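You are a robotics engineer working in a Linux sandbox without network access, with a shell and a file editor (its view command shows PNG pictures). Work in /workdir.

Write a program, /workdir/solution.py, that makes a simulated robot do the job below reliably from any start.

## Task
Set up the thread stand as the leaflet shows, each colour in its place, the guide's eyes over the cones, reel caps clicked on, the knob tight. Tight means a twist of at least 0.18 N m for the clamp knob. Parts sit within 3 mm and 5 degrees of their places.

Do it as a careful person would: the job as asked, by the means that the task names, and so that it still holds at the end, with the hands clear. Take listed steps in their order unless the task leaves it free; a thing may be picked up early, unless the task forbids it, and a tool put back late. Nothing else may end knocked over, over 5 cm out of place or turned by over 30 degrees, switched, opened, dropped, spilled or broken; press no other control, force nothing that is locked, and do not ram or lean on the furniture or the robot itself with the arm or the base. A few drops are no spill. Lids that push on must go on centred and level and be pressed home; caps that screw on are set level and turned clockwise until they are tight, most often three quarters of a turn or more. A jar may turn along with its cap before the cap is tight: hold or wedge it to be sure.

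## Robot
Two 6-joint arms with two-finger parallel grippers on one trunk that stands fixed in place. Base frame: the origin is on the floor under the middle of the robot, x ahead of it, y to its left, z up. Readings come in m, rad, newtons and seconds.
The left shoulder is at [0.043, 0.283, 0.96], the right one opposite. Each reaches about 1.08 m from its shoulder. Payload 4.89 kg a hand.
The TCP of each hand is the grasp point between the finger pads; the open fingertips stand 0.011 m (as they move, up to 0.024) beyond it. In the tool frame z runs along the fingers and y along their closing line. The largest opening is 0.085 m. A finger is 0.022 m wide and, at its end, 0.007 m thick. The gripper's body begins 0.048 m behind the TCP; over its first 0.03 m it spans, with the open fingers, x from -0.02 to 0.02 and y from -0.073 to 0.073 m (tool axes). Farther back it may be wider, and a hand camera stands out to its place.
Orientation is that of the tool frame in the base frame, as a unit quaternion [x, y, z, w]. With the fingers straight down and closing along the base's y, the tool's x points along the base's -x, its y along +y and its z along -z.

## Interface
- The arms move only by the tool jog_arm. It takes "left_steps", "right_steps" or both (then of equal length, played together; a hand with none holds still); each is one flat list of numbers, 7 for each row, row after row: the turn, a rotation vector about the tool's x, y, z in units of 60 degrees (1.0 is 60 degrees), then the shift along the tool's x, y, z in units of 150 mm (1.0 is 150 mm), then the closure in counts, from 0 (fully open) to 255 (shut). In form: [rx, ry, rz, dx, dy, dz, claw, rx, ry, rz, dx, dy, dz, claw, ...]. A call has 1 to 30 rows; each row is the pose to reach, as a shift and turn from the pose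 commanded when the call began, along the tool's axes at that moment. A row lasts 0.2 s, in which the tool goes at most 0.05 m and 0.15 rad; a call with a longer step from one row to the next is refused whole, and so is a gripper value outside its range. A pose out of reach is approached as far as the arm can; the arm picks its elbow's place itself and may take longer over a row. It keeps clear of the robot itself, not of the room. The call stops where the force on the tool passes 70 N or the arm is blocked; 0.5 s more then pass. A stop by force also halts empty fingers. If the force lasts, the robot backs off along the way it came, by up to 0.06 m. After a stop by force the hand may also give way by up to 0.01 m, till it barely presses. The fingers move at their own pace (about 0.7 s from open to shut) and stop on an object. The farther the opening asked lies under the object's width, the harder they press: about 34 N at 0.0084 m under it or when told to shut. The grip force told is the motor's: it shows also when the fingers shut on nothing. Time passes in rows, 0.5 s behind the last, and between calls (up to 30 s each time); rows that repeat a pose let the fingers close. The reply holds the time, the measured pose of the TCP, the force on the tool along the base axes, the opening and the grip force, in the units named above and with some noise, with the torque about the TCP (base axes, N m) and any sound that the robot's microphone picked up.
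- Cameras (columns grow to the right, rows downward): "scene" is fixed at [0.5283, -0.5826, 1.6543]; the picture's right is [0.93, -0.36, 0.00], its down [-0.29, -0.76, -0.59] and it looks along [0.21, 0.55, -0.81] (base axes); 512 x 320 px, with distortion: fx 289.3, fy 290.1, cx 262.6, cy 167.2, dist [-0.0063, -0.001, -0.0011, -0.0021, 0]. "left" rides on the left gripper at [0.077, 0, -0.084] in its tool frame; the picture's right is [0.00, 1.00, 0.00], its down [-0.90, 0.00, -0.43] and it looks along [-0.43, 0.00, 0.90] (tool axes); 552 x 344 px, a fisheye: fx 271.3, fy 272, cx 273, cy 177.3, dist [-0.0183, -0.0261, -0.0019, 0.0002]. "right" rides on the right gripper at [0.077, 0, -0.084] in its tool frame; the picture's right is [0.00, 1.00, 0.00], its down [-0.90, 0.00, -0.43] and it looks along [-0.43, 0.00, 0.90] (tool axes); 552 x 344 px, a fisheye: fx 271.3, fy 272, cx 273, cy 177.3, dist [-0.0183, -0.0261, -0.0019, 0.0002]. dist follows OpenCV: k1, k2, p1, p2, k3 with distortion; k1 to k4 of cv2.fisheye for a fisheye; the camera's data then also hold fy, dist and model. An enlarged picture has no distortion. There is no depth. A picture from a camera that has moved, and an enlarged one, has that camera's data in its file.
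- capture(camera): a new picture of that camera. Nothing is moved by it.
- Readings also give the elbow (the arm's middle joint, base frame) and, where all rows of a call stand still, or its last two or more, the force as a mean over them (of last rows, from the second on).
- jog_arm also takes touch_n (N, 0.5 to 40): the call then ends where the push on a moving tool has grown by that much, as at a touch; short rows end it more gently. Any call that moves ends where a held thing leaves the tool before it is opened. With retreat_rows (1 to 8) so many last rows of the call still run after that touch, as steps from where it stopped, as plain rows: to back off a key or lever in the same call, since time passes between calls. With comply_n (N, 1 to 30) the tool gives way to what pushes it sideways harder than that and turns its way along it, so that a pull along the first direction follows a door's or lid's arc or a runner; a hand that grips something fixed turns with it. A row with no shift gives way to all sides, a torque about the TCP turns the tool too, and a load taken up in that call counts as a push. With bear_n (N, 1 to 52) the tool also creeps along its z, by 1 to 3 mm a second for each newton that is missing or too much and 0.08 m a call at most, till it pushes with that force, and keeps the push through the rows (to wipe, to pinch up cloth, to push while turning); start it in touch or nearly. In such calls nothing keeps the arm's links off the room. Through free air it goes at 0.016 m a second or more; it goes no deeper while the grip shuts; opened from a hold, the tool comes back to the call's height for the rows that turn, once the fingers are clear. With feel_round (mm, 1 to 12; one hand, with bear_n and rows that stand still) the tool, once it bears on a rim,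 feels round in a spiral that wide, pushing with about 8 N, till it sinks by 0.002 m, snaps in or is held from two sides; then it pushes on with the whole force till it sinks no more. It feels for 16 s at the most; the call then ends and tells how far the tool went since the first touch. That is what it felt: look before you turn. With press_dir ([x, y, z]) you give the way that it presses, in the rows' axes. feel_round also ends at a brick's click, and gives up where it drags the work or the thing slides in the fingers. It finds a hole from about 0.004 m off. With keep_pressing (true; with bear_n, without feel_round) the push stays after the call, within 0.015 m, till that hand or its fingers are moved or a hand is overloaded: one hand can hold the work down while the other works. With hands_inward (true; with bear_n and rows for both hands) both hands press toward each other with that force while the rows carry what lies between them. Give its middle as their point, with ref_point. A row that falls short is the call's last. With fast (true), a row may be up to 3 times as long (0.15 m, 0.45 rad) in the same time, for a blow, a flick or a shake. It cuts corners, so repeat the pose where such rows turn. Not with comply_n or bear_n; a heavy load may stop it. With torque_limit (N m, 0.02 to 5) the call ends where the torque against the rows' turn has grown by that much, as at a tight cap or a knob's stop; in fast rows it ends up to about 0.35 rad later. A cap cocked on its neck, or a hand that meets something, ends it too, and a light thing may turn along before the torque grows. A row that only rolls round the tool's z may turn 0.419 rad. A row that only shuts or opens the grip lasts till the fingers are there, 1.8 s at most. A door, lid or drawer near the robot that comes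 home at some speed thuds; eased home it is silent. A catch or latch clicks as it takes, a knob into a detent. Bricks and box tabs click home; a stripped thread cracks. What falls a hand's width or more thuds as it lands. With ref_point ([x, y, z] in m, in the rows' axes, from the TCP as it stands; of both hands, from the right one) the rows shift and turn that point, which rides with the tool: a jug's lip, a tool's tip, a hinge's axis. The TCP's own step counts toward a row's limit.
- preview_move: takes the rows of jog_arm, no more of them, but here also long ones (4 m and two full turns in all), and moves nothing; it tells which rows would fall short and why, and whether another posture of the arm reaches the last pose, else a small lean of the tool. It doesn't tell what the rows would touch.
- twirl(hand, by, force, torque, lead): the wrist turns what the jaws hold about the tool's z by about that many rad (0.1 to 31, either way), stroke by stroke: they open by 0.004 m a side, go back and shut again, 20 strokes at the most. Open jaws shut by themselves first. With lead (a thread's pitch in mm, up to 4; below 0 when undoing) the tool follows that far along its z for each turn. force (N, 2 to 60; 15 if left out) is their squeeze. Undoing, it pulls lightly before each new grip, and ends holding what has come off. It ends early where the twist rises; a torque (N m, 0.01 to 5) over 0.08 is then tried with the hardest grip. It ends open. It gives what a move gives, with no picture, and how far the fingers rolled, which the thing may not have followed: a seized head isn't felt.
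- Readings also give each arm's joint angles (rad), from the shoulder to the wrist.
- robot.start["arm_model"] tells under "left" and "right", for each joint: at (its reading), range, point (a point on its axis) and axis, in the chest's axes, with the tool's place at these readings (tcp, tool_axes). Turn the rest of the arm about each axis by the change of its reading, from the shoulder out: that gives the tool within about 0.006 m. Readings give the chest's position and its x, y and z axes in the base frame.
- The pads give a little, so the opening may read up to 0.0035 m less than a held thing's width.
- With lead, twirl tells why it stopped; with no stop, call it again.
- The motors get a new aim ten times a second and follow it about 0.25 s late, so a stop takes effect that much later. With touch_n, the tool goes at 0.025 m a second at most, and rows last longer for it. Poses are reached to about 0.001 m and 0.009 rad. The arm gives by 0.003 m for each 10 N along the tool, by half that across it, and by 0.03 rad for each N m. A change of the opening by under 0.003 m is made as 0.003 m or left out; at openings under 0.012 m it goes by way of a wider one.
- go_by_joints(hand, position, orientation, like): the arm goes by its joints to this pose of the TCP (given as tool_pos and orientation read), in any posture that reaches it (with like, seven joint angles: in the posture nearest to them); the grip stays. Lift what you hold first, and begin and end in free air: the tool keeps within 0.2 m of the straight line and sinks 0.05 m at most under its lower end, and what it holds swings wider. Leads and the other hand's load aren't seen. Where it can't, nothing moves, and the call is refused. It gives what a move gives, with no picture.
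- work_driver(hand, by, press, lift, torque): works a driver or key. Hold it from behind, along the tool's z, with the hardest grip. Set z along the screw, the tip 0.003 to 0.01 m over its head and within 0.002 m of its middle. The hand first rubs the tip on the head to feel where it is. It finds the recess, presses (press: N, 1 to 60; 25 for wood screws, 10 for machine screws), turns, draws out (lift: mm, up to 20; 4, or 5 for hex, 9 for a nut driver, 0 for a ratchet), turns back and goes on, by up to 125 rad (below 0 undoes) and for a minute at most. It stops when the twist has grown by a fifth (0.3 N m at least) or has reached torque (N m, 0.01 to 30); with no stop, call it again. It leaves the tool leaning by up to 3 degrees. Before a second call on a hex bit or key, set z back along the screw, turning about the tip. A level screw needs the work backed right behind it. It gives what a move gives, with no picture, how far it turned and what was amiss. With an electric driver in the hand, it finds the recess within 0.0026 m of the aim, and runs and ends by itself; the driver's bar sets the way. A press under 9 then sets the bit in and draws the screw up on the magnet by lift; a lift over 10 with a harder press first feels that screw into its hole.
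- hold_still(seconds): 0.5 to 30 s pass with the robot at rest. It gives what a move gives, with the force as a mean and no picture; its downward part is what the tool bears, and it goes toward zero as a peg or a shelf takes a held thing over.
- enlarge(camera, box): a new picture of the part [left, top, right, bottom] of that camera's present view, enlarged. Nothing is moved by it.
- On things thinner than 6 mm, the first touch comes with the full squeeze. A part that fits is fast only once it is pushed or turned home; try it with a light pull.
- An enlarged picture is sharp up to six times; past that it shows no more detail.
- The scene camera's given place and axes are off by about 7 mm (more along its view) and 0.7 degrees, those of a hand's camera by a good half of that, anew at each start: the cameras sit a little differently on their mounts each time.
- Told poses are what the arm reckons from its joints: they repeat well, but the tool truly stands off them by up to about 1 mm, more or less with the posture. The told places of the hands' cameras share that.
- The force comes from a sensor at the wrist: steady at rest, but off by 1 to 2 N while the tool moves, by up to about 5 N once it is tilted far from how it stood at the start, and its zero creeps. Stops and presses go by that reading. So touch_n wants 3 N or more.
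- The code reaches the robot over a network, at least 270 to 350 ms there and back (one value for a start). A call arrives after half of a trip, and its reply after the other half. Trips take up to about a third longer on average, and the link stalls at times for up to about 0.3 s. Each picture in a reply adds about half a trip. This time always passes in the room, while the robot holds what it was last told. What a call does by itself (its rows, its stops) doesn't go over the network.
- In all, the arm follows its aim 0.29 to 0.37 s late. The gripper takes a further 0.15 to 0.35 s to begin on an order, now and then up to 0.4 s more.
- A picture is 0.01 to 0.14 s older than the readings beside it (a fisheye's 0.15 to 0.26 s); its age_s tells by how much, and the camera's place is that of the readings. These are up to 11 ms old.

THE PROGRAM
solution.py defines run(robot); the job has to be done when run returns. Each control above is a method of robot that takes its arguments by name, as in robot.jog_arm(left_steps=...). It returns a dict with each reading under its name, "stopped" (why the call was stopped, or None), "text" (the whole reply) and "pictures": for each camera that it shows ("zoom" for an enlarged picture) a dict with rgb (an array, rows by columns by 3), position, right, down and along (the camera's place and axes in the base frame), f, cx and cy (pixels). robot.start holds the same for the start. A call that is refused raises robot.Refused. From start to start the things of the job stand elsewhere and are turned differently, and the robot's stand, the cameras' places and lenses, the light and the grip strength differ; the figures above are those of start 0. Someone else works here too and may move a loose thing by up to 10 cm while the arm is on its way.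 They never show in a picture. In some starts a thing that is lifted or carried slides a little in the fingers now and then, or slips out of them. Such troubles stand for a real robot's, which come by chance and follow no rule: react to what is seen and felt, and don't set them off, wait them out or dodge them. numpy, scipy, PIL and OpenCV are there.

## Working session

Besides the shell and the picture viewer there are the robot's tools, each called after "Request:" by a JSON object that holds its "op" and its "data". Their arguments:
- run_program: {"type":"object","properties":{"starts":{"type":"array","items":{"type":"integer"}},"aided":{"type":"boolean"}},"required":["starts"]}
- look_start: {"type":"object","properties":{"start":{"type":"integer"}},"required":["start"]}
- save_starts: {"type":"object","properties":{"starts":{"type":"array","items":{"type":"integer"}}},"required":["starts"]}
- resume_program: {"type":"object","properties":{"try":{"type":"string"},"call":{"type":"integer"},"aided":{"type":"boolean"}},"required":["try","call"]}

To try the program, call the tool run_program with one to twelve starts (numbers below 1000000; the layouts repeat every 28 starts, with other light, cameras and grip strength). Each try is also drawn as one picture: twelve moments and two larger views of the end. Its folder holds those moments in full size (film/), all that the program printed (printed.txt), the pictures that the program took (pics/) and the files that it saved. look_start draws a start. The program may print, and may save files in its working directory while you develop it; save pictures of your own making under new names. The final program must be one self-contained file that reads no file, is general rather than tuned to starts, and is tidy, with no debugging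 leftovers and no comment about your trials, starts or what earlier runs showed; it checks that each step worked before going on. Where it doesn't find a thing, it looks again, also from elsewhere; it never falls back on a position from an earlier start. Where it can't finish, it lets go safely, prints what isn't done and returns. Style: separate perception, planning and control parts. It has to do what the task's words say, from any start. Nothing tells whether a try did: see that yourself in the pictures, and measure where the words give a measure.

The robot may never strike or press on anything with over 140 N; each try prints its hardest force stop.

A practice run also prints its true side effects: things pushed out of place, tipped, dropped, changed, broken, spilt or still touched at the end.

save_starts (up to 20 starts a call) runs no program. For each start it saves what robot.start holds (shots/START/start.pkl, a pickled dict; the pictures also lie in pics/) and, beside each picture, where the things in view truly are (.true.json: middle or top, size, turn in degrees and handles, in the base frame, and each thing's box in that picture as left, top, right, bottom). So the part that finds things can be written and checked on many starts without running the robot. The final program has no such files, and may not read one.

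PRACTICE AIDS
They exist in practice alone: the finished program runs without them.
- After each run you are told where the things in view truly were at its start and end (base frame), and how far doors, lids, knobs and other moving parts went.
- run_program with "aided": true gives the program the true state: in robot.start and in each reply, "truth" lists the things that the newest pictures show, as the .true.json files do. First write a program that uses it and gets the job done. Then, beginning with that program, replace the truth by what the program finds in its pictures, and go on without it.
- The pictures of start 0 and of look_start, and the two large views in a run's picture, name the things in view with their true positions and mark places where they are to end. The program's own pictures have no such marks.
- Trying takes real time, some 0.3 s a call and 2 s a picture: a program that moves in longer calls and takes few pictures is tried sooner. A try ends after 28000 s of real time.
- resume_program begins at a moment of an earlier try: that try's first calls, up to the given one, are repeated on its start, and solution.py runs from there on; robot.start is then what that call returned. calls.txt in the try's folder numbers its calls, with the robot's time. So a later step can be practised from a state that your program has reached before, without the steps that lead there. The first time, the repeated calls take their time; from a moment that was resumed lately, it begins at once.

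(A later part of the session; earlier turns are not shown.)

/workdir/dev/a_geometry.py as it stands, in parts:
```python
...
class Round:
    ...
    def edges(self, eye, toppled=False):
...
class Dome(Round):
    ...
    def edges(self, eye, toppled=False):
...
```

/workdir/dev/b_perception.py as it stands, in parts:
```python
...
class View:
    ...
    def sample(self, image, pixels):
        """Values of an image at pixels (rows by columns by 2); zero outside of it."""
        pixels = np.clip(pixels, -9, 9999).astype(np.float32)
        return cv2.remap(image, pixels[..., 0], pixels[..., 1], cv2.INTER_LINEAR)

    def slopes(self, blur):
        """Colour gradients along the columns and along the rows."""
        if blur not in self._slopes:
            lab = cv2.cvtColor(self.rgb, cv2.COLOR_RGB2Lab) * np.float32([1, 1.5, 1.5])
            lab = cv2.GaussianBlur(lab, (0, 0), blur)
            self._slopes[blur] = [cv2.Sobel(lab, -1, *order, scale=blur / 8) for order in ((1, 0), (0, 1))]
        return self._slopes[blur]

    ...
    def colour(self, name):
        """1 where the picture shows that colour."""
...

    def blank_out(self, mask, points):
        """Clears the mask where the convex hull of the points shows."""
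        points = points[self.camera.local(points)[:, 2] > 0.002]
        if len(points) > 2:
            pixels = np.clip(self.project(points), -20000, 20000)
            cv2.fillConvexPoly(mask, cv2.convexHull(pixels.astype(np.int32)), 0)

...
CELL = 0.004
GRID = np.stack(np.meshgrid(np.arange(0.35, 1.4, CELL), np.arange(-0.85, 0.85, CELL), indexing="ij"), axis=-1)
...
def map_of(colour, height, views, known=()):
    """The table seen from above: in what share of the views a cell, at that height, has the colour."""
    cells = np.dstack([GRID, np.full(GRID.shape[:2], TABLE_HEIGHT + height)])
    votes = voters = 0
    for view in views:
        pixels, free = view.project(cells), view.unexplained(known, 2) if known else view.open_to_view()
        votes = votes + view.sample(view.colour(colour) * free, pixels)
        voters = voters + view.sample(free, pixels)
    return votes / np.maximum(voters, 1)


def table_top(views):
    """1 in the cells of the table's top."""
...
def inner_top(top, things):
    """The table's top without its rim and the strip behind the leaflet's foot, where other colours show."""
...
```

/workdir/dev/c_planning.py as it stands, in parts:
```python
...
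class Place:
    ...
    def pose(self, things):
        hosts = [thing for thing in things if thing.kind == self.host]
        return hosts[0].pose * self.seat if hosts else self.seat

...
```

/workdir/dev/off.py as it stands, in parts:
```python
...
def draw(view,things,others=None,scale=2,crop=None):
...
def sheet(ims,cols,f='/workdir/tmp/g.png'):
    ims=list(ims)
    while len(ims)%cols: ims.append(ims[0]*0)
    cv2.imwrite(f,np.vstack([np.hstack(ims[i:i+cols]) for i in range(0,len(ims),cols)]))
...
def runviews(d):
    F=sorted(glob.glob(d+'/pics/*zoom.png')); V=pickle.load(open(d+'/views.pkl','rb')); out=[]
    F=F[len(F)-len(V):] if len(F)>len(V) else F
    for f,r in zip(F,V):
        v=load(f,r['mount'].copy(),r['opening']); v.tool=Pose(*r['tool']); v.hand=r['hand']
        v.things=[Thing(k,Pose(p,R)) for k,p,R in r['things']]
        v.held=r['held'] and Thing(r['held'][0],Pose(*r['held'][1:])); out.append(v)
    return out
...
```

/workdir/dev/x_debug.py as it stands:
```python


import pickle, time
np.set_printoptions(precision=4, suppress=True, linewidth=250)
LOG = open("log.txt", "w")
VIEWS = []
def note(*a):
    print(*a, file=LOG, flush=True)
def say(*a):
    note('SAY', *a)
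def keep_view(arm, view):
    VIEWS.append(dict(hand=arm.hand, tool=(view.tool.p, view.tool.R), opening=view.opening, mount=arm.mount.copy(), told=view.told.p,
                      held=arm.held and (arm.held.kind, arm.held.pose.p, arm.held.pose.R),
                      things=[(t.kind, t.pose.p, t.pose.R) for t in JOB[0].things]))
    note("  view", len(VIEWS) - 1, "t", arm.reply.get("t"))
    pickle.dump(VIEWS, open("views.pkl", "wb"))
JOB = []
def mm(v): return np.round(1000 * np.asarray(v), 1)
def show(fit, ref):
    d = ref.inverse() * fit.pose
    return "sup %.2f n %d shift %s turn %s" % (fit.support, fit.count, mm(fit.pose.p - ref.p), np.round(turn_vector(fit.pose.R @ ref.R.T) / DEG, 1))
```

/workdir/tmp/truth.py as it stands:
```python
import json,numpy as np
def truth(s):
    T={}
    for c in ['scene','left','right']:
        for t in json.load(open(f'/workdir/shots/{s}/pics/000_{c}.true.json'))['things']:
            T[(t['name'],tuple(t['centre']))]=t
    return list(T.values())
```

Request:
{"op": "run_program", "data": {"starts": [4,9,12,14,22,26], "aided": true}}

```text
start 4: the program ran to its end; ended at 710 s after 262 calls; force stops 0; side effects: none; picture: runs/028_start4/film.png
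truly, at the start (base frame, m): thread stand base middle [0.861, -0.002, 0.782], turned -87.0 degrees; cone holder middle [0.884, 0.213, 0.765], turned -122.0 degrees; cone holder middle [0.666, 0.37, 0.765], turned -148.0 degrees; cone holder middle [0.713, 0.124, 0.765], turned -29.0 degrees; red overlock cone middle [0.853, 0.451, 0.796], turned -109.0 degrees; yellow overlock cone middle [1.052, 0.322, 0.796], turned -137.0 degrees; blue overlock cone middle [0.786, 0.307, 0.796], turned 153.0 degrees; green cotton reel middle [0.61, -0.43, 0.767], turned 177.0 degrees; purple cotton reel middle [0.973, -0.367, 0.767], turned -113.0 degrees; pin cushion middle [0.808, -0.487, 0.758], turned 40.0 degrees; guide mast middle [0.819, -0.244, 0.849], turned -58.0 degrees; thread guide middle [0.683, -0.065, 0.747], turned -94.0 degrees; reel cap middle [0.63, -0.365, 0.748], turned -25.0 degrees; reel cap middle [0.648, -0.25, 0.748], turned -91.0 degrees; clamp knob middle [0.905, -0.271, 0.752], turned -18.0 degrees; mast block middle [0.819, -0.244, 0.756], turned -58.0 degrees
truly, at the end (base frame, m): thread stand base middle [0.861, -0.002, 0.782], turned -86.0 degrees; cone holder middle [0.874, -0.09, 0.779], turned -137.0 degrees; cone holder middle [0.869, -0.001, 0.779], turned 79.0 degrees; cone holder middle [0.863, 0.088, 0.779], turned -35.0 degrees; red overlock cone middle [0.863, 0.089, 0.814], turned 140.0 degrees; yellow overlock cone middle [0.869, -0.001, 0.814], turned -117.0 degrees; blue overlock cone middle [0.874, -0.09, 0.814], turned 127.0 degrees; green cotton reel middle [0.61, -0.43, 0.767], turned 177.0 degrees; purple cotton reel middle [0.973, -0.367, 0.767], turned -113.0 degrees; pin cushion middle [0.808, -0.487, 0.758],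 turned 40.0 degrees; guide mast middle [0.919, 0.002, 0.857], turned -87.0 degrees; thread guide middle [0.683, -0.065, 0.747], turned -94.0 degrees; reel cap middle [0.63, -0.365, 0.748], turned -25.0 degrees; reel cap middle [0.648, -0.25, 0.748], turned -91.0 degrees; clamp knob middle [0.905, -0.271, 0.752], turned -18.0 degrees
holder: the left arm was stopped: the held thing left the tool
red cone: the left arm was stopped: the held thing left the tool
yellow cone: something has been moved
yellow cone: the left arm was stopped: the held thing left the tool
The thread stand is set up.

start 9: the program ran to its end; ended at 830 s after 324 calls; force stops 0; side effects: none; picture: runs/028_start9/film.png
truly, at the start (base frame, m): thread stand base middle [0.817, -0.023, 0.782], turned 92.0 degrees; cone holder middle [0.895, 0.236, 0.765], turned 127.0 degrees; cone holder middle [0.653, 0.165, 0.765], turned -71.0 degrees; cone holder middle [0.661, 0.31, 0.765], turned -137.0 degrees; red overlock cone middle [0.761, 0.369, 0.796], turned -118.0 degrees; yellow overlock cone middle [0.776, 0.484, 0.796], turned -51.0 degrees; blue overlock cone middle [1.049, 0.358, 0.796], turned -167.0 degrees; green cotton reel middle [0.662, -0.451, 0.767], turned -108.0 degrees; purple cotton reel middle [0.973, -0.005, 0.767], turned 168.0 degrees; pin cushion middle [0.916, -0.316, 0.758], turned 23.0 degrees; guide mast middle [0.794, -0.237, 0.849], turned -64.0 degrees; thread guide middle [0.655, -0.143, 0.747], turned 104.0 degrees; reel cap middle [0.661, -0.292, 0.748], turned -121.0 degrees; reel cap middle [0.827, -0.334, 0.748], turned 80.0 degrees; clamp knob middle [0.979, -0.42, 0.752], turned -163.0 degrees; mast block middle [0.794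, -0.237, 0.756], turned -64.0 degrees
truly, at the end (base frame, m): thread stand base middle [0.816, -0.023, 0.782], turned 91.0 degrees; cone holder middle [0.807, 0.066, 0.779], turned 109.0 degrees; cone holder middle [0.81, -0.113, 0.779], turned -118.0 degrees; cone holder middle [0.809, -0.023, 0.779], turned -96.0 degrees; red overlock cone middle [0.811, -0.114, 0.814], turned -157.0 degrees; yellow overlock cone middle [0.809, -0.023, 0.814], turned -68.0 degrees; blue overlock cone middle [0.807, 0.066, 0.814], turned 174.0 degrees; green cotton reel middle [0.871, -0.122, 0.781], turned -116.0 degrees; purple cotton reel middle [0.87, -0.067, 0.781], turned 161.0 degrees; pin cushion middle [0.639, -0.024, 0.758], turned -93.0 degrees; guide mast middle [0.758, -0.025, 0.857], turned 91.0 degrees; thread guide middle [0.655, -0.143, 0.747], turned 104.0 degrees; reel cap middle [0.869, -0.067, 0.817], turned -70.0 degrees; reel cap middle [0.87, -0.122, 0.817], turned 67.0 degrees; clamp knob middle [0.979, -0.42, 0.752], turned -163.0 degrees
mast: the mast is not where it was
holder: there is no free way for the hand
yellow cone: the left arm was stopped: stopped in row 5 (left hand): the held thing left the tool; the commanded pose is now the measured one
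cap: the base is not where it was
cushion: the left arm was stopped: stopped in row 10 (left hand): the held thing left the tool; the commanded pose is now the measured one
Stopped: the cushion is not to be found. Not done: fit the cushion, fit the guide, fit the knob, tighten the knob, straighten the guide.

start 12: the program ran to its end; ended at 977 s after 381 calls; force stops 0; side effects: none; picture: runs/028_start12/film.png
truly, at the start (base frame, m): thread stand base middle [0.792, 0.005, 0.782], turned 89.0 degrees; cone holder middle [0.928, 0.23, 0.765], turned -96.0 degrees; cone holder middle [0.848, 0.413, 0.765], turned -117.0 degrees; cone holder middle [0.632, 0.326, 0.765], turned -127.0 degrees; red overlock cone middle [0.951, 0.02, 0.796], turned -119.0 degrees; yellow overlock cone middle [0.96, 0.326, 0.796], turned 63.0 degrees; blue overlock cone middle [0.785, 0.296, 0.796], turned -151.0 degrees; green cotton reel middle [0.868, -0.326, 0.767], turned -20.0 degrees; purple cotton reel middle [0.688, -0.207, 0.767], turned -106.0 degrees; pin cushion middle [0.961, -0.139, 0.758], turned 102.0 degrees; guide mast middle [0.835, -0.207, 0.849], turned -99.0 degrees; thread guide middle [0.633, 0.019, 0.747], turned 83.0 degrees; reel cap middle [0.933, -0.244, 0.748], turned -45.0 degrees; reel cap middle [0.807, -0.472, 0.748], turned -137.0 degrees; clamp knob middle [0.737, -0.397, 0.752], turned -72.0 degrees; mast block middle [0.835, -0.207, 0.756], turned -99.0 degrees
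truly, at the end (base frame, m): thread stand base middle [0.791, 0.005, 0.782], turned 89.0 degrees; cone holder middle [0.786, 0.096, 0.779], turned 123.0 degrees; cone holder middle [0.782, -0.084, 0.779], turned -149.0 degrees; cone holder middle [0.784, 0.006, 0.779], turned -89.0 degrees; red overlock cone middle [0.782, -0.084, 0.814], turned -130.0 degrees; yellow overlock cone middle [0.783, 0.005, 0.814], turned -79.0 degrees; blue overlock cone middle [0.786, 0.095, 0.814], turned -163.0 degrees; green cotton reel middle [0.841, -0.096, 0.781], turned -51.0 degrees; purple cotton reel middle [0.842, -0.041, 0.781], turned -116.0 degrees; pin cushion middle [0.844, 0.089, 0.772], turned -14.0 degrees; guide mast middle [0.734, 0.007, 0.857], turned -91.0 degrees; thread guide middle [0.758, 0.007, 0.941], turned 89.0 degrees; reel cap middle [0.842, -0.041, 0.817], turned -108.0 degrees; reel cap middle [0.841, -0.096, 0.817], turned -139.0 degrees; clamp knob middle [0.734, 0.007, 0.966], turned -83.0 degrees
mast: the mast is not where it was
mast: the base is not where it was
holder: the left arm was stopped: stopped in row 12 (left hand): the held thing left the tool; the commanded pose is now the measured one
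red cone: the base is not where it was
cap: the cap is not where it was
cushion: something has been moved
The thread stand is set up.

start 14: the program ran to its end; ended at 983 s after 406 calls; force stops 0; side effects: none; picture: runs/028_start14/film.png
truly, at the start (base frame, m): thread stand base middle [0.805, 0.159, 0.782], turned -94.0 degrees; cone holder middle [1.034, 0.464, 0.765], turned 118.0 degrees; cone holder middle [0.635, 0.378, 0.765], turned 29.0 degrees; cone holder middle [0.933, 0.363, 0.765], turned 107.0 degrees; red overlock cone middle [0.708, 0.583, 0.796], turned -7.0 degrees; yellow overlock cone middle [0.841, 0.44, 0.796], turned 69.0 degrees; blue overlock cone middle [0.616, 0.288, 0.796], turned 2.0 degrees; green cotton reel middle [0.754, -0.32, 0.767], turned 92.0 degrees; purple cotton reel middle [0.873, -0.036, 0.767], turned 63.0 degrees; pin cushion middle [0.625, -0.124, 0.758], turned 23.0 degrees; guide mast middle [0.76, -0.172, 0.849], turned -61.0 degrees; thread guide middle [0.648, 0.118, 0.747], turned -80.0 degrees; reel cap middle [0.617, -0.319, 0.748], turned -37.0 degrees; reel cap middle [0.769, -0.078, 0.748], turned 39.0 degrees; clamp knob middle [0.879, -0.105, 0.752], turned -39.0 degrees; mast block middle [0.76, -0.172, 0.756], turned -61.0 degrees
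truly, at the end (base frame, m): thread stand base middle [0.804, 0.159, 0.782], turned -94.0 degrees; cone holder middle [0.806, 0.069, 0.779], turned 100.0 degrees; cone holder middle [0.812, 0.158, 0.779], turned -144.0 degrees; cone holder middle [0.818, 0.248, 0.779], turned 83.0 degrees; red overlock cone middle [0.819, 0.248, 0.814], turned -40.0 degrees; yellow overlock cone middle [0.812, 0.159, 0.814], turned 55.0 degrees; blue overlock cone middle [0.806, 0.069, 0.814], turned -12.0 degrees; green cotton reel middle [0.759, 0.262, 0.781], turned 118.0 degrees; purple cotton reel middle [0.756, 0.208, 0.781], turned 89.0 degrees; pin cushion middle [0.748, 0.078, 0.772], turned 39.0 degrees; guide mast middle [0.862, 0.155, 0.857], turned -93.0 degrees; thread guide middle [0.731, 0.446, 0.747], turned 180.0 degrees; reel cap middle [0.755, 0.207, 0.817], turned -10.0 degrees; reel cap middle [0.759, 0.262, 0.817], turned 75.0 degrees; clamp knob middle [0.879, -0.105, 0.752], turned -39.0 degrees
mast: the mast is not where it was
holder: the base is not where it was
holder: the holder is not where it was
purple reel: the base is not where it was
guide: the mast is not where it was
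guide: the mast is not where it was
guide: the mast is not where it was
guide: the mast is not where it was
guide: the mast is not where it was
guide: the mast is not where it was
guide: the mast is not where it was
guide: the guide does not sit in its place
guide: the mast is not where it was
Stopped: the guide could not be fitted. Not done: fit the guide, fit the knob, tighten the knob, straighten the guide.

start 22: the program ran to its end; ended at 718 s after 288 calls; force stops 0; side effects: none; picture: runs/028_start22/film.png
truly, at the start (base frame, m): thread stand base middle [0.868, -0.061, 0.782], turned -79.0 degrees; cone holder middle [0.748, 0.215, 0.765], turned -17.0 degrees; cone holder middle [0.653, 0.164, 0.765], turned -71.0 degrees; cone holder middle [0.745, 0.328, 0.765], turned -8.0 degrees; red overlock cone middle [0.898, 0.487, 0.796], turned -80.0 degrees; yellow overlock cone middle [0.858, 0.17, 0.796], turned 13.0 degrees; blue overlock cone middle [0.928, 0.274, 0.796], turned -96.0 degrees; green cotton reel middle [0.807, -0.381, 0.767], turned -7.0 degrees; purple cotton reel middle [0.724, -0.285, 0.767], turned -70.0 degrees; pin cushion middle [0.873, -0.424, 0.758], turned 131.0 degrees; guide mast middle [0.911, -0.33, 0.849], turned -98.0 degrees; thread guide middle [0.706, -0.014, 0.747], turned -86.0 degrees; reel cap middle [0.917, -0.245, 0.748], turned 100.0 degrees; reel cap middle [0.797, -0.511, 0.748], turned 101.0 degrees; clamp knob middle [0.836, -0.292, 0.752], turned -166.0 degrees; mast block middle [0.911, -0.33, 0.756], turned -98.0 degrees
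truly, at the end (base frame, m): thread stand base middle [0.868, -0.061, 0.782], turned -79.0 degrees; cone holder middle [0.876, -0.059, 0.779], turned -46.0 degrees; cone holder middle [0.86, 0.029, 0.779], turned -70.0 degrees; cone holder middle [0.893, -0.148, 0.779], turned -58.0 degrees; red overlock cone middle [0.859, 0.029, 0.814], turned -109.0 degrees; yellow overlock cone middle [0.876, -0.059, 0.814], turned -6.0 degrees; blue overlock cone middle [0.893, -0.149, 0.814], turned -127.0 degrees; green cotton reel middle [0.799, 0.027, 0.781], turned -16.0 degrees; purple cotton reel middle [0.809, -0.026, 0.781], turned -60.0 degrees; pin cushion middle [0.835, -0.154, 0.772], turned 112.0 degrees; guide mast middle [0.926, -0.05, 0.857], turned -79.0 degrees; thread guide middle [0.902, -0.054, 0.941], turned -79.0 degrees; reel cap middle [0.809, -0.026, 0.817], turned 31.0 degrees; reel cap middle [0.799, 0.028, 0.817], turned 122.0 degrees; clamp knob middle [0.926, -0.05, 0.966], turned -166.0 degrees
mast: the mast is not where it was
holder: the base is not where it was
blue cone: the base is not where it was
guide: the mast is not where it was
The thread stand is set up.

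start 26: the program ran to its end; ended at 739 s after 303 calls; force stops 0; side effects: none; picture: runs/028_start26/film.png
truly, at the start (base frame, m): thread stand base middle [0.819, -0.086, 0.782], turned -86.0 degrees; cone holder middle [0.755, 0.337, 0.765], turned -91.0 degrees; cone holder middle [0.665, 0.254, 0.765], turned 72.0 degrees; cone holder middle [0.743, 0.442, 0.765], turned 103.0 degrees; red overlock cone middle [0.796, 0.219, 0.796], turned -149.0 degrees; yellow overlock cone middle [1.011, 0.172, 0.796], turned 33.0 degrees; blue overlock cone middle [0.993, 0.338, 0.796], turned 64.0 degrees; green cotton reel middle [0.673, -0.538, 0.767], turned -43.0 degrees; purple cotton reel middle [0.688, -0.448, 0.767], turned 140.0 degrees; pin cushion middle [0.674, -0.221, 0.758], turned 77.0 degrees; guide mast middle [0.898, -0.296, 0.849], turned -99.0 degrees; thread guide middle [0.654, -0.051, 0.747], turned 104.0 degrees; reel cap middle [0.813, -0.509, 0.748], turned 44.0 degrees; reel cap middle [0.714, -0.303, 0.748], turned -150.0 degrees; clamp knob middle [0.871, -0.396, 0.752], turned -160.0 degrees; mast block middle [0.898, -0.296, 0.756], turned -99.0 degrees
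truly, at the end (base frame, m): thread stand base middle [0.819, -0.086, 0.782], turned -86.0 degrees; cone holder middle [0.834, -0.175, 0.779], turned -118.0 degrees; cone holder middle [0.827, -0.085, 0.779], turned 26.0 degrees; cone holder middle [0.82, 0.004, 0.779], turned 77.0 degrees; red overlock cone middle [0.821, 0.004, 0.814], turned -157.0 degrees; yellow overlock cone middle [0.827, -0.086, 0.814], turned 27.0 degrees; blue overlock cone middle [0.834, -0.176, 0.814], turned 28.0 degrees; green cotton reel middle [0.759, 0.01, 0.781], turned -49.0 degrees; purple cotton reel middle [0.763, -0.045, 0.781], turned 155.0 degrees; pin cushion middle [0.775, -0.175, 0.772], turned 70.0 degrees; guide mast middle [0.877, -0.082, 0.857], turned -86.0 degrees; thread guide middle [0.853, -0.084, 0.941], turned -86.0 degrees; reel cap middle [0.763, -0.045, 0.817], turned 58.0 degrees; reel cap middle [0.759, 0.01, 0.817], turned -157.0 degrees; clamp knob middle [0.877, -0.082, 0.966], turned -115.0 degrees
mast: the mast is not where it was
holder: the base is not where it was
yellow cone: something has been moved
purple reel: the base is not where it was
cap: the base is not where it was
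The thread stand is set up.
```

```bash
cd /workdir; awk '/cushion.*cost/{f=1} f' runs/028_start9/log.txt | grep -v "^  jog" | grep -v "^    [a-z]" | cut -c1-150 | head -60; echo ======; grep "FAKE\|looked round\|^track\|SETBACK\|^== \|calibrated" runs/028_start14/log.txt | awk '/FAKE|looked|SETBACK|calib|track mast/ {print} /== guide/{print}' | cut -c1-130
```

```text
== cushion right cost 4.6 Grip(width=0.04, floor=0.01, crossing=0.021, azimuths=None, offset=0.0, cost=0.0, spare=0.016) 0.0 None
  view 75 t 702.7
refit cushion sup 0.92 n 80 shift [-1.6  0.3 -0.4] turn [0. 0. 0.]
  view 76 t 705.4
refit cushion sup 0.86 n 71 shift [-0.2  0.1  0.7] turn [0. 0. 0.]
  view 77 t 722.4
held cushion sup 0.98 n 43 shift [-0.1 -0.3  0.9] turn [-0. -0.  0.] in tool [ 0.2 -0.2 -0.9]
enter 0 [0. 0. 0.] height 1.0
SAY staged cushion r0 tries 0 h 1.0>1.0
== cushion left cost 2.6 Grip(width=0.04, floor=0.01, crossing=0.021, azimuths=None, offset=0.0, cost=0.0, spare=0.016) 0 base
  view 78 t 744.0
refit cushion sup 0.93 n 78 shift [ 0.9  0.1 -0.5] turn [0. 0. 0.]
  view 79 t 746.6
refit cushion sup 0.89 n 73 shift [ 0.1 -0.7  0.5] turn [0. 0. 0.]
SETBACK the left arm was stopped: stopped in row 10 (left hand): the held thing left the tool; the commanded pose is now the measured one
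  view 80 t 763.7
  view 81 t 767.6
  view 82 t 776.3
  view 83 t 780.3
SAY    looked round: base 0.91 missing ['cushion']
  view 84 t 785.5
  view 85 t 790.6
  view 86 t 799.4
  view 87 t 804.5
SAY    looked round: base 0.86 missing ['cushion']
  view 88 t 809.5
  view 89 t 813.2
  view 90 t 821.1
  view 91 t 824.8
SAY    looked round: base 0.84 missing ['cushion']
======
SAY calibrated 0.92 [0.804  0.1596 0.7394] -93.9 [-1.3  0.7 -0.1  3.8 -1.6 -7.9] [ 1.2  1.1 -1.1 -3.4  0.2 -3.4]
SAY FAKE block [ 49.  -45.3] [np.int64(1), np.int64(8), np.int64(12)]
SETBACK the mast is not where it was
SAY    looked round: base 0.91 missing []
SAY FAKE base [41.3 55.4] 17 holding holder
SETBACK the base is not where it was
SAY    looked round: base 0.89 missing []
SETBACK the holder is not where it was
SAY    looked round: base 0.91 missing []
SAY FAKE base [-38.    8.2] 16 holding purple reel
SETBACK the base is not where it was
SAY    looked round: base 0.68 missing []
== guide left cost 1.8 Grip(width=0.018, floor=0.002, crossing=0.013, azimuths=(0, 3.141592653589793), offset=-0.04, cost=1.777777
SAY FAKE base [-70.8  -2.9] 10 holding guide
track mast sup 0.39 n 46 shift [-1.9 -1.9 -0. ] turn [ 0.1 -0.2  0.5]
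SETBACK the mast is not where it was
SAY    looked round: base 0.47 missing []
track mast sup 0.49 n 40 shift [ 0.2  3.6 -0. ] turn [-0.   0.1 -0.3]
SETBACK the mast is not where it was
SAY    looked round: base 0.86 missing []
track mast sup 0.48 n 44 shift [ 2.2  1.9 -0. ] turn [-0.   0.1  0.1]
SETBACK the mast is not where it was
SAY    looked round: base 0.85 missing []
track mast sup 0.48 n 43 shift [ 2.2  0.1 -0. ] turn [-0.1  0.3 -0.1]
SETBACK the mast is not where it was
SAY    looked round: base 0.85 missing []
track mast sup 0.47 n 42 shift [2.2 0.1 0. ] turn [ 0.  -0.1  0.1]
SETBACK the mast is not where it was
SAY    looked round: base 0.82 missing []
track mast sup 0.42 n 43 shift [ 3.7 -3.6 -0. ] turn [-0.   0.1 -0.1]
SETBACK the mast is not where it was
SAY    looked round: base 0.81 missing []
track mast sup 0.49 n 46 shift [ 2.3  0.1 -0. ] turn [-0.   0.1 -0.3]
SETBACK the mast is not where it was
SAY    looked round: base 0.81 missing []
track mast sup 0.52 n 42 shift [ 2.1  1.9 -0. ] turn [-0.   0.1 -0.1]
SETBACK the guide does not sit in its place
SAY    looked round: base 0.74 missing []
== guide left cost 1.8 Grip(width=0.018, floor=0.002, crossing=0.013, azimuths=(0, 3.141592653589793), offset=0.04, cost=1.7777777
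track mast sup 0.30 n 108 shift [ 4.7 -3.3  0.2] turn [-0.8 -0.3 -0.7]
SETBACK the mast is not where it was
```

```bash
cd /workdir; grep -n "track mast" -B3 runs/028_start14/log.txt | grep view | head -4; grep -h "track mast" runs/02[1-8]_*/log.txt | awk '{print $4}' | sort | tr '\n' ' '; cat > tmp/t57.py <<'E'
exec(open('/workdir/dev/off.py').read())
V=runviews('/workdir/runs/028_start9'); top=table_top(V[:4]); th=V[84].things
ims=[draw(v,[],[],1) for v in V[80:84]]
m=map_of('pink',0.022,V[80:84],[t for t in th if t.kind!='base']); m0=map_of('pink',0.022,V[80:84]); it=inner_top(top,th)
i,j=np.round((np.array([.639,-.024])-GRID[0,0])/CELL).astype(int)
np.set_printoptions(precision=1)
print(m0[i-5:i+6,j-5:j+6],m[i-5:i+6,j-5:j+6],it[i-5:i+6,j])
print([(t.kind,t.pose.p) for t in th if t.kind=='guide'])
L=open('/workdir/runs/028_start14/log.txt').read().splitlines()
idx=[int([k for k in L[:n] if k.startswith('  view')][-1].split()[1]) for n,l in enumerate(L) if l.startswith('track mast')]
V=runviews('/workdir/runs/028_start14')
for k in idx[1:3]+idx[-2:]:
    v=V[k]; ims.append(draw(v,[t for t in v.things if t.kind in('mast','base')],v.things,1))
sheet([cv2.resize(i,(500,500)) for i in ims],4)
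E
python tmp/t57.py
```

```text
494-  view 76 t 641.4
527-  view 81 t 673.5
560-  view 86 t 705.0
593-  view 91 t 737.0
0.25 0.27 0.27 0.27 0.27 0.28 0.28 0.28 0.30 0.30 0.31 0.39 0.42 0.47 0.48 0.48 0.49 0.49 0.52 0.67 0.68 0.73 0.75 0.76 0.76 0.77 0.79 0.80 0.83 0.83 0.84 0.87 0.91 0.93 0.94 0.96 0.97 0.98 [[0. 0. 0. 0. 0. 0. 0. 0. 0. 0. 0.]
 [0. 0. 0. 0. 0. 0. 0. 0. 0. 0. 0.]
 [0. 0. 0. 0. 0. 0. 0. 0. 0. 0. 0.]
 [0. 0. 0. 0. 0. 0. 0. 0. 0. 0. 0.]
 [0. 0. 0. 0. 0. 0. 0. 0. 0. 0. 0.]
 [0. 0. 0. 0. 0. 0. 0. 0. 0. 0. 0.]
 [0. 0. 0. 0. 0. 0. 0. 0. 0. 0. 0.]
 [0. 0. 0. 0. 0. 0. 0. 0. 0. 0. 0.]
 [0. 0. 0. 0. 0. 0. 0. 0. 0. 0. 0.]
 [0. 0. 0. 0. 0. 0. 0. 0. 0. 0. 0.]
 [0. 0. 0. 0. 0. 0. 0. 0. 0. 0. 0.]] [[0. 0. 0. 0. 0. 0. 0. 0. 0. 0. 0.]
 [0. 0. 0. 0. 0. 0. 0. 0. 0. 0. 0.]
 [0. 0. 0. 0. 0. 0. 0. 0. 0. 0. 0.]
 [0. 0. 0. 0. 0. 0. 0. 0. 0. 0. 0.]
 [0. 0. 0. 0. 0. 0. 0. 0. 0. 0. 0.]
 [0. 0. 0. 0. 0. 0. 0. 0. 0. 0. 0.]
 [0. 0. 0. 0. 0. 0. 0. 0. 0. 0. 0.]
 [0. 0. 0. 0. 0. 0. 0. 0. 0. 0. 0.]
 [0. 0. 0. 0. 0. 0. 0. 0. 0. 0. 0.]
 [0. 0. 0. 0. 0. 0. 0. 0. 0. 0. 0.]
 [0. 0. 0. 0. 0. 0. 0. 0. 0. 0. 0.]] [1. 1. 1. 1. 1. 1. 1. 1. 1. 1. 1.]
[('guide', array([ 0.6, -0.1,  0.7]))]
```

View /workdir/tmp/g.png

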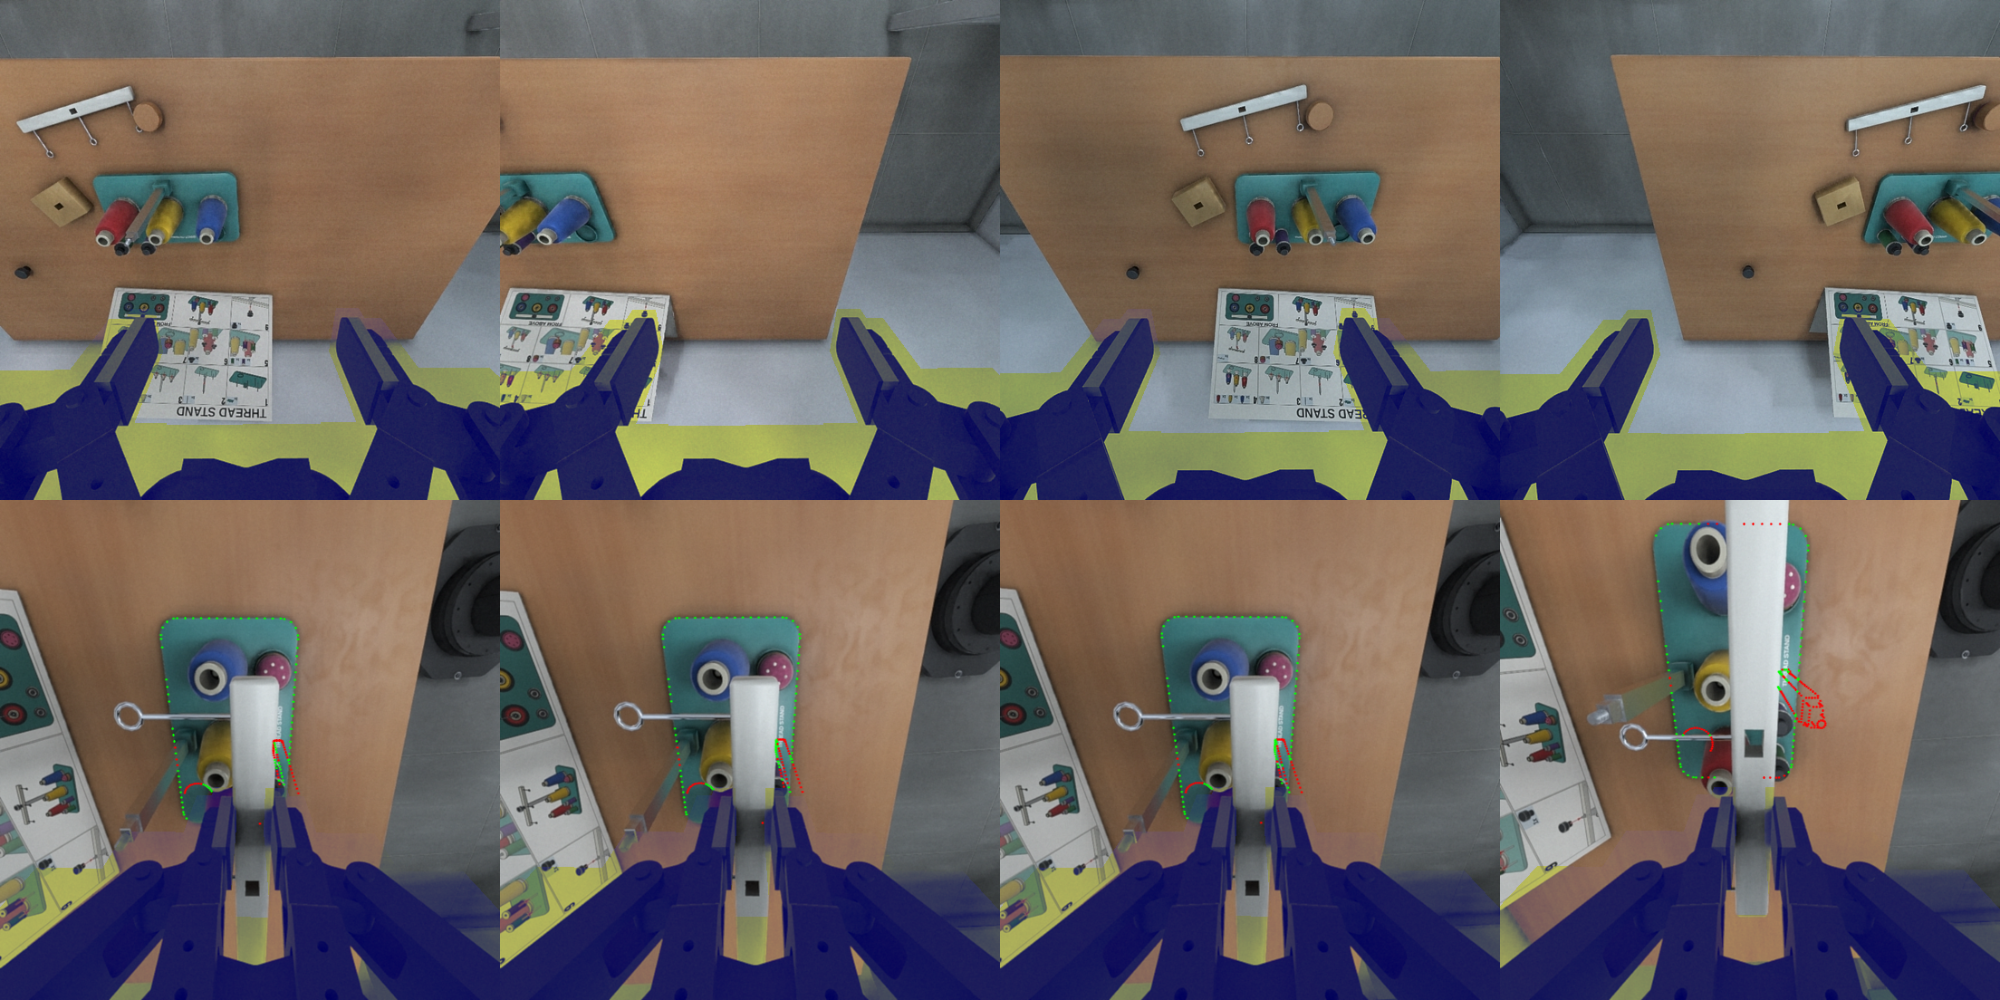

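```bash
cd /workdir; python - <<'E'
p='dev/b_perception.py'; s=open(p).read()
old='''    def blank_out(self, mask, points):'''
new='''    def outlined(self):
        """1 where the picture shows sharp edges, and between edges that lie close together."""
        sharp = np.uint8(np.linalg.norm(np.dstack(self.slopes(1.0)), axis=-1) > 2.5)
        return np.float32(cv2.morphologyEx(sharp, cv2.MORPH_CLOSE, np.ones((31, 31))))

    def blank_out(self, mask, points):'''
assert old in s; s=s.replace(old,new)
old='''    """The table seen from above: in what share of the views a cell, at that height, has the colour."""'''
new='''    """The table seen from above: in what share of the views a cell, at that height, has the colour.

    Without a colour, it tells where anything at all stands out by its edges.
    """'''
assert old in s; s=s.replace(old,new)
old='''        votes = votes + view.sample(view.colour(colour) * free, pixels)
'''
new='''        votes = votes + view.sample(view.colour(colour) * free if colour else view.outlined(free), pixels)
'''
assert old in s; s=s.replace(old,new)
s=s.replace('''    def outlined(self):
        """1 where the picture shows sharp edges, and between edges that lie close together."""
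        sharp = np.uint8(np.linalg.norm(np.dstack(self.slopes(1.0)), axis=-1) > 2.5)
        return np.float32(cv2.morphologyEx(sharp, cv2.MORPH_CLOSE, np.ones((31, 31))))
''','''    def outlined(self, mask):
        """1 where the picture shows sharp edges well within the mask, and between those that lie close together."""
        sharp = (np.linalg.norm(np.dstack(self.slopes(1.0)), axis=-1) > 2.5) * cv2.erode(mask, np.ones((7, 7)))
        return cv2.morphologyEx(sharp, cv2.MORPH_CLOSE, np.ones((31, 31))) * mask
''')
open(p,'w').write(s)
E
cat > tmp/t58.py <<'E'
exec(open('/workdir/dev/off.py').read())
ims=[]
for d,j in (('028_start9',80),('028_start9',84),('028_start9',88),('025_start5',17),('021_start139',82),('025_start25',7)):
    V=runviews('/workdir/runs/'+d); top=table_top(V[:4]); th=V[min(j+4,len(V)-1)].things
    m=map_of(None,0.02,V[j:j+4],th)*inner_top(top,th)
    ims.append(cv2.resize(np.uint8(np.dstack([top*60,m*255,(m>0.55)*255])),None,fx=1.5,fy=1.5))
sheet(ims,3)
E
python tmp/t58.py
```

```text
(no output)
```

View /workdir/tmp/g.png

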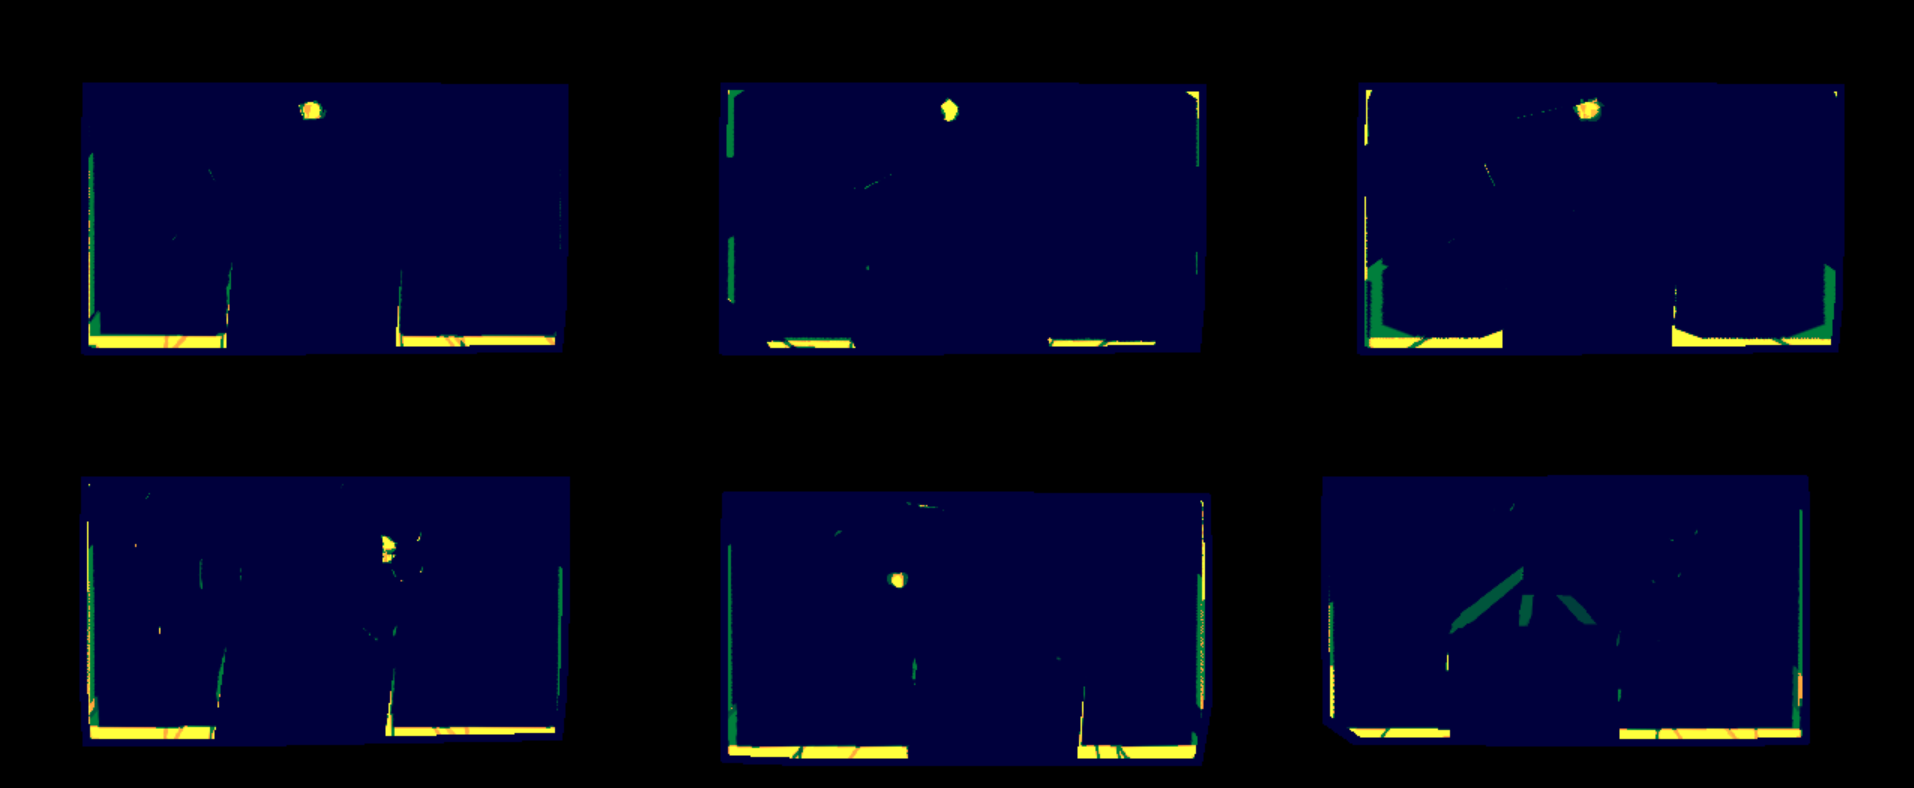

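```bash
cd /workdir; ls; wc -l dev/*.py; cat dev/build.sh
```

```text
__pycache__
dev
pics
runs
shots
solution.py
start0
tmp
   389 dev/a_geometry.py
   616 dev/b_perception.py
    94 dev/bundle.py
   584 dev/c_planning.py
   141 dev/d_control.py
   566 dev/e_job.py
    58 dev/off.py
    21 dev/x_debug.py
    30 dev/x_exp1.py
    76 dev/x_exp10.py
    46 dev/x_exp2.py
    51 dev/x_exp3.py
    34 dev/x_exp4.py
    15 dev/x_exp5.py
    21 dev/x_exp6.py
    35 dev/x_exp7.py
    35 dev/x_exp8.py
    47 dev/x_exp9.py
  2859 total
#!/bin/bash
# build.sh [final]: joins the parts into solution.py
cd /workdir/dev
if [ "$1" = final ]; then cat [a-e]_*.py | grep -v '# DEV$' > ../solution.py; else cat [a-e]_*.py x_debug.py $1 > ../solution.py; fi
python -m py_compile ../solution.py && wc -l ../solution.py
```

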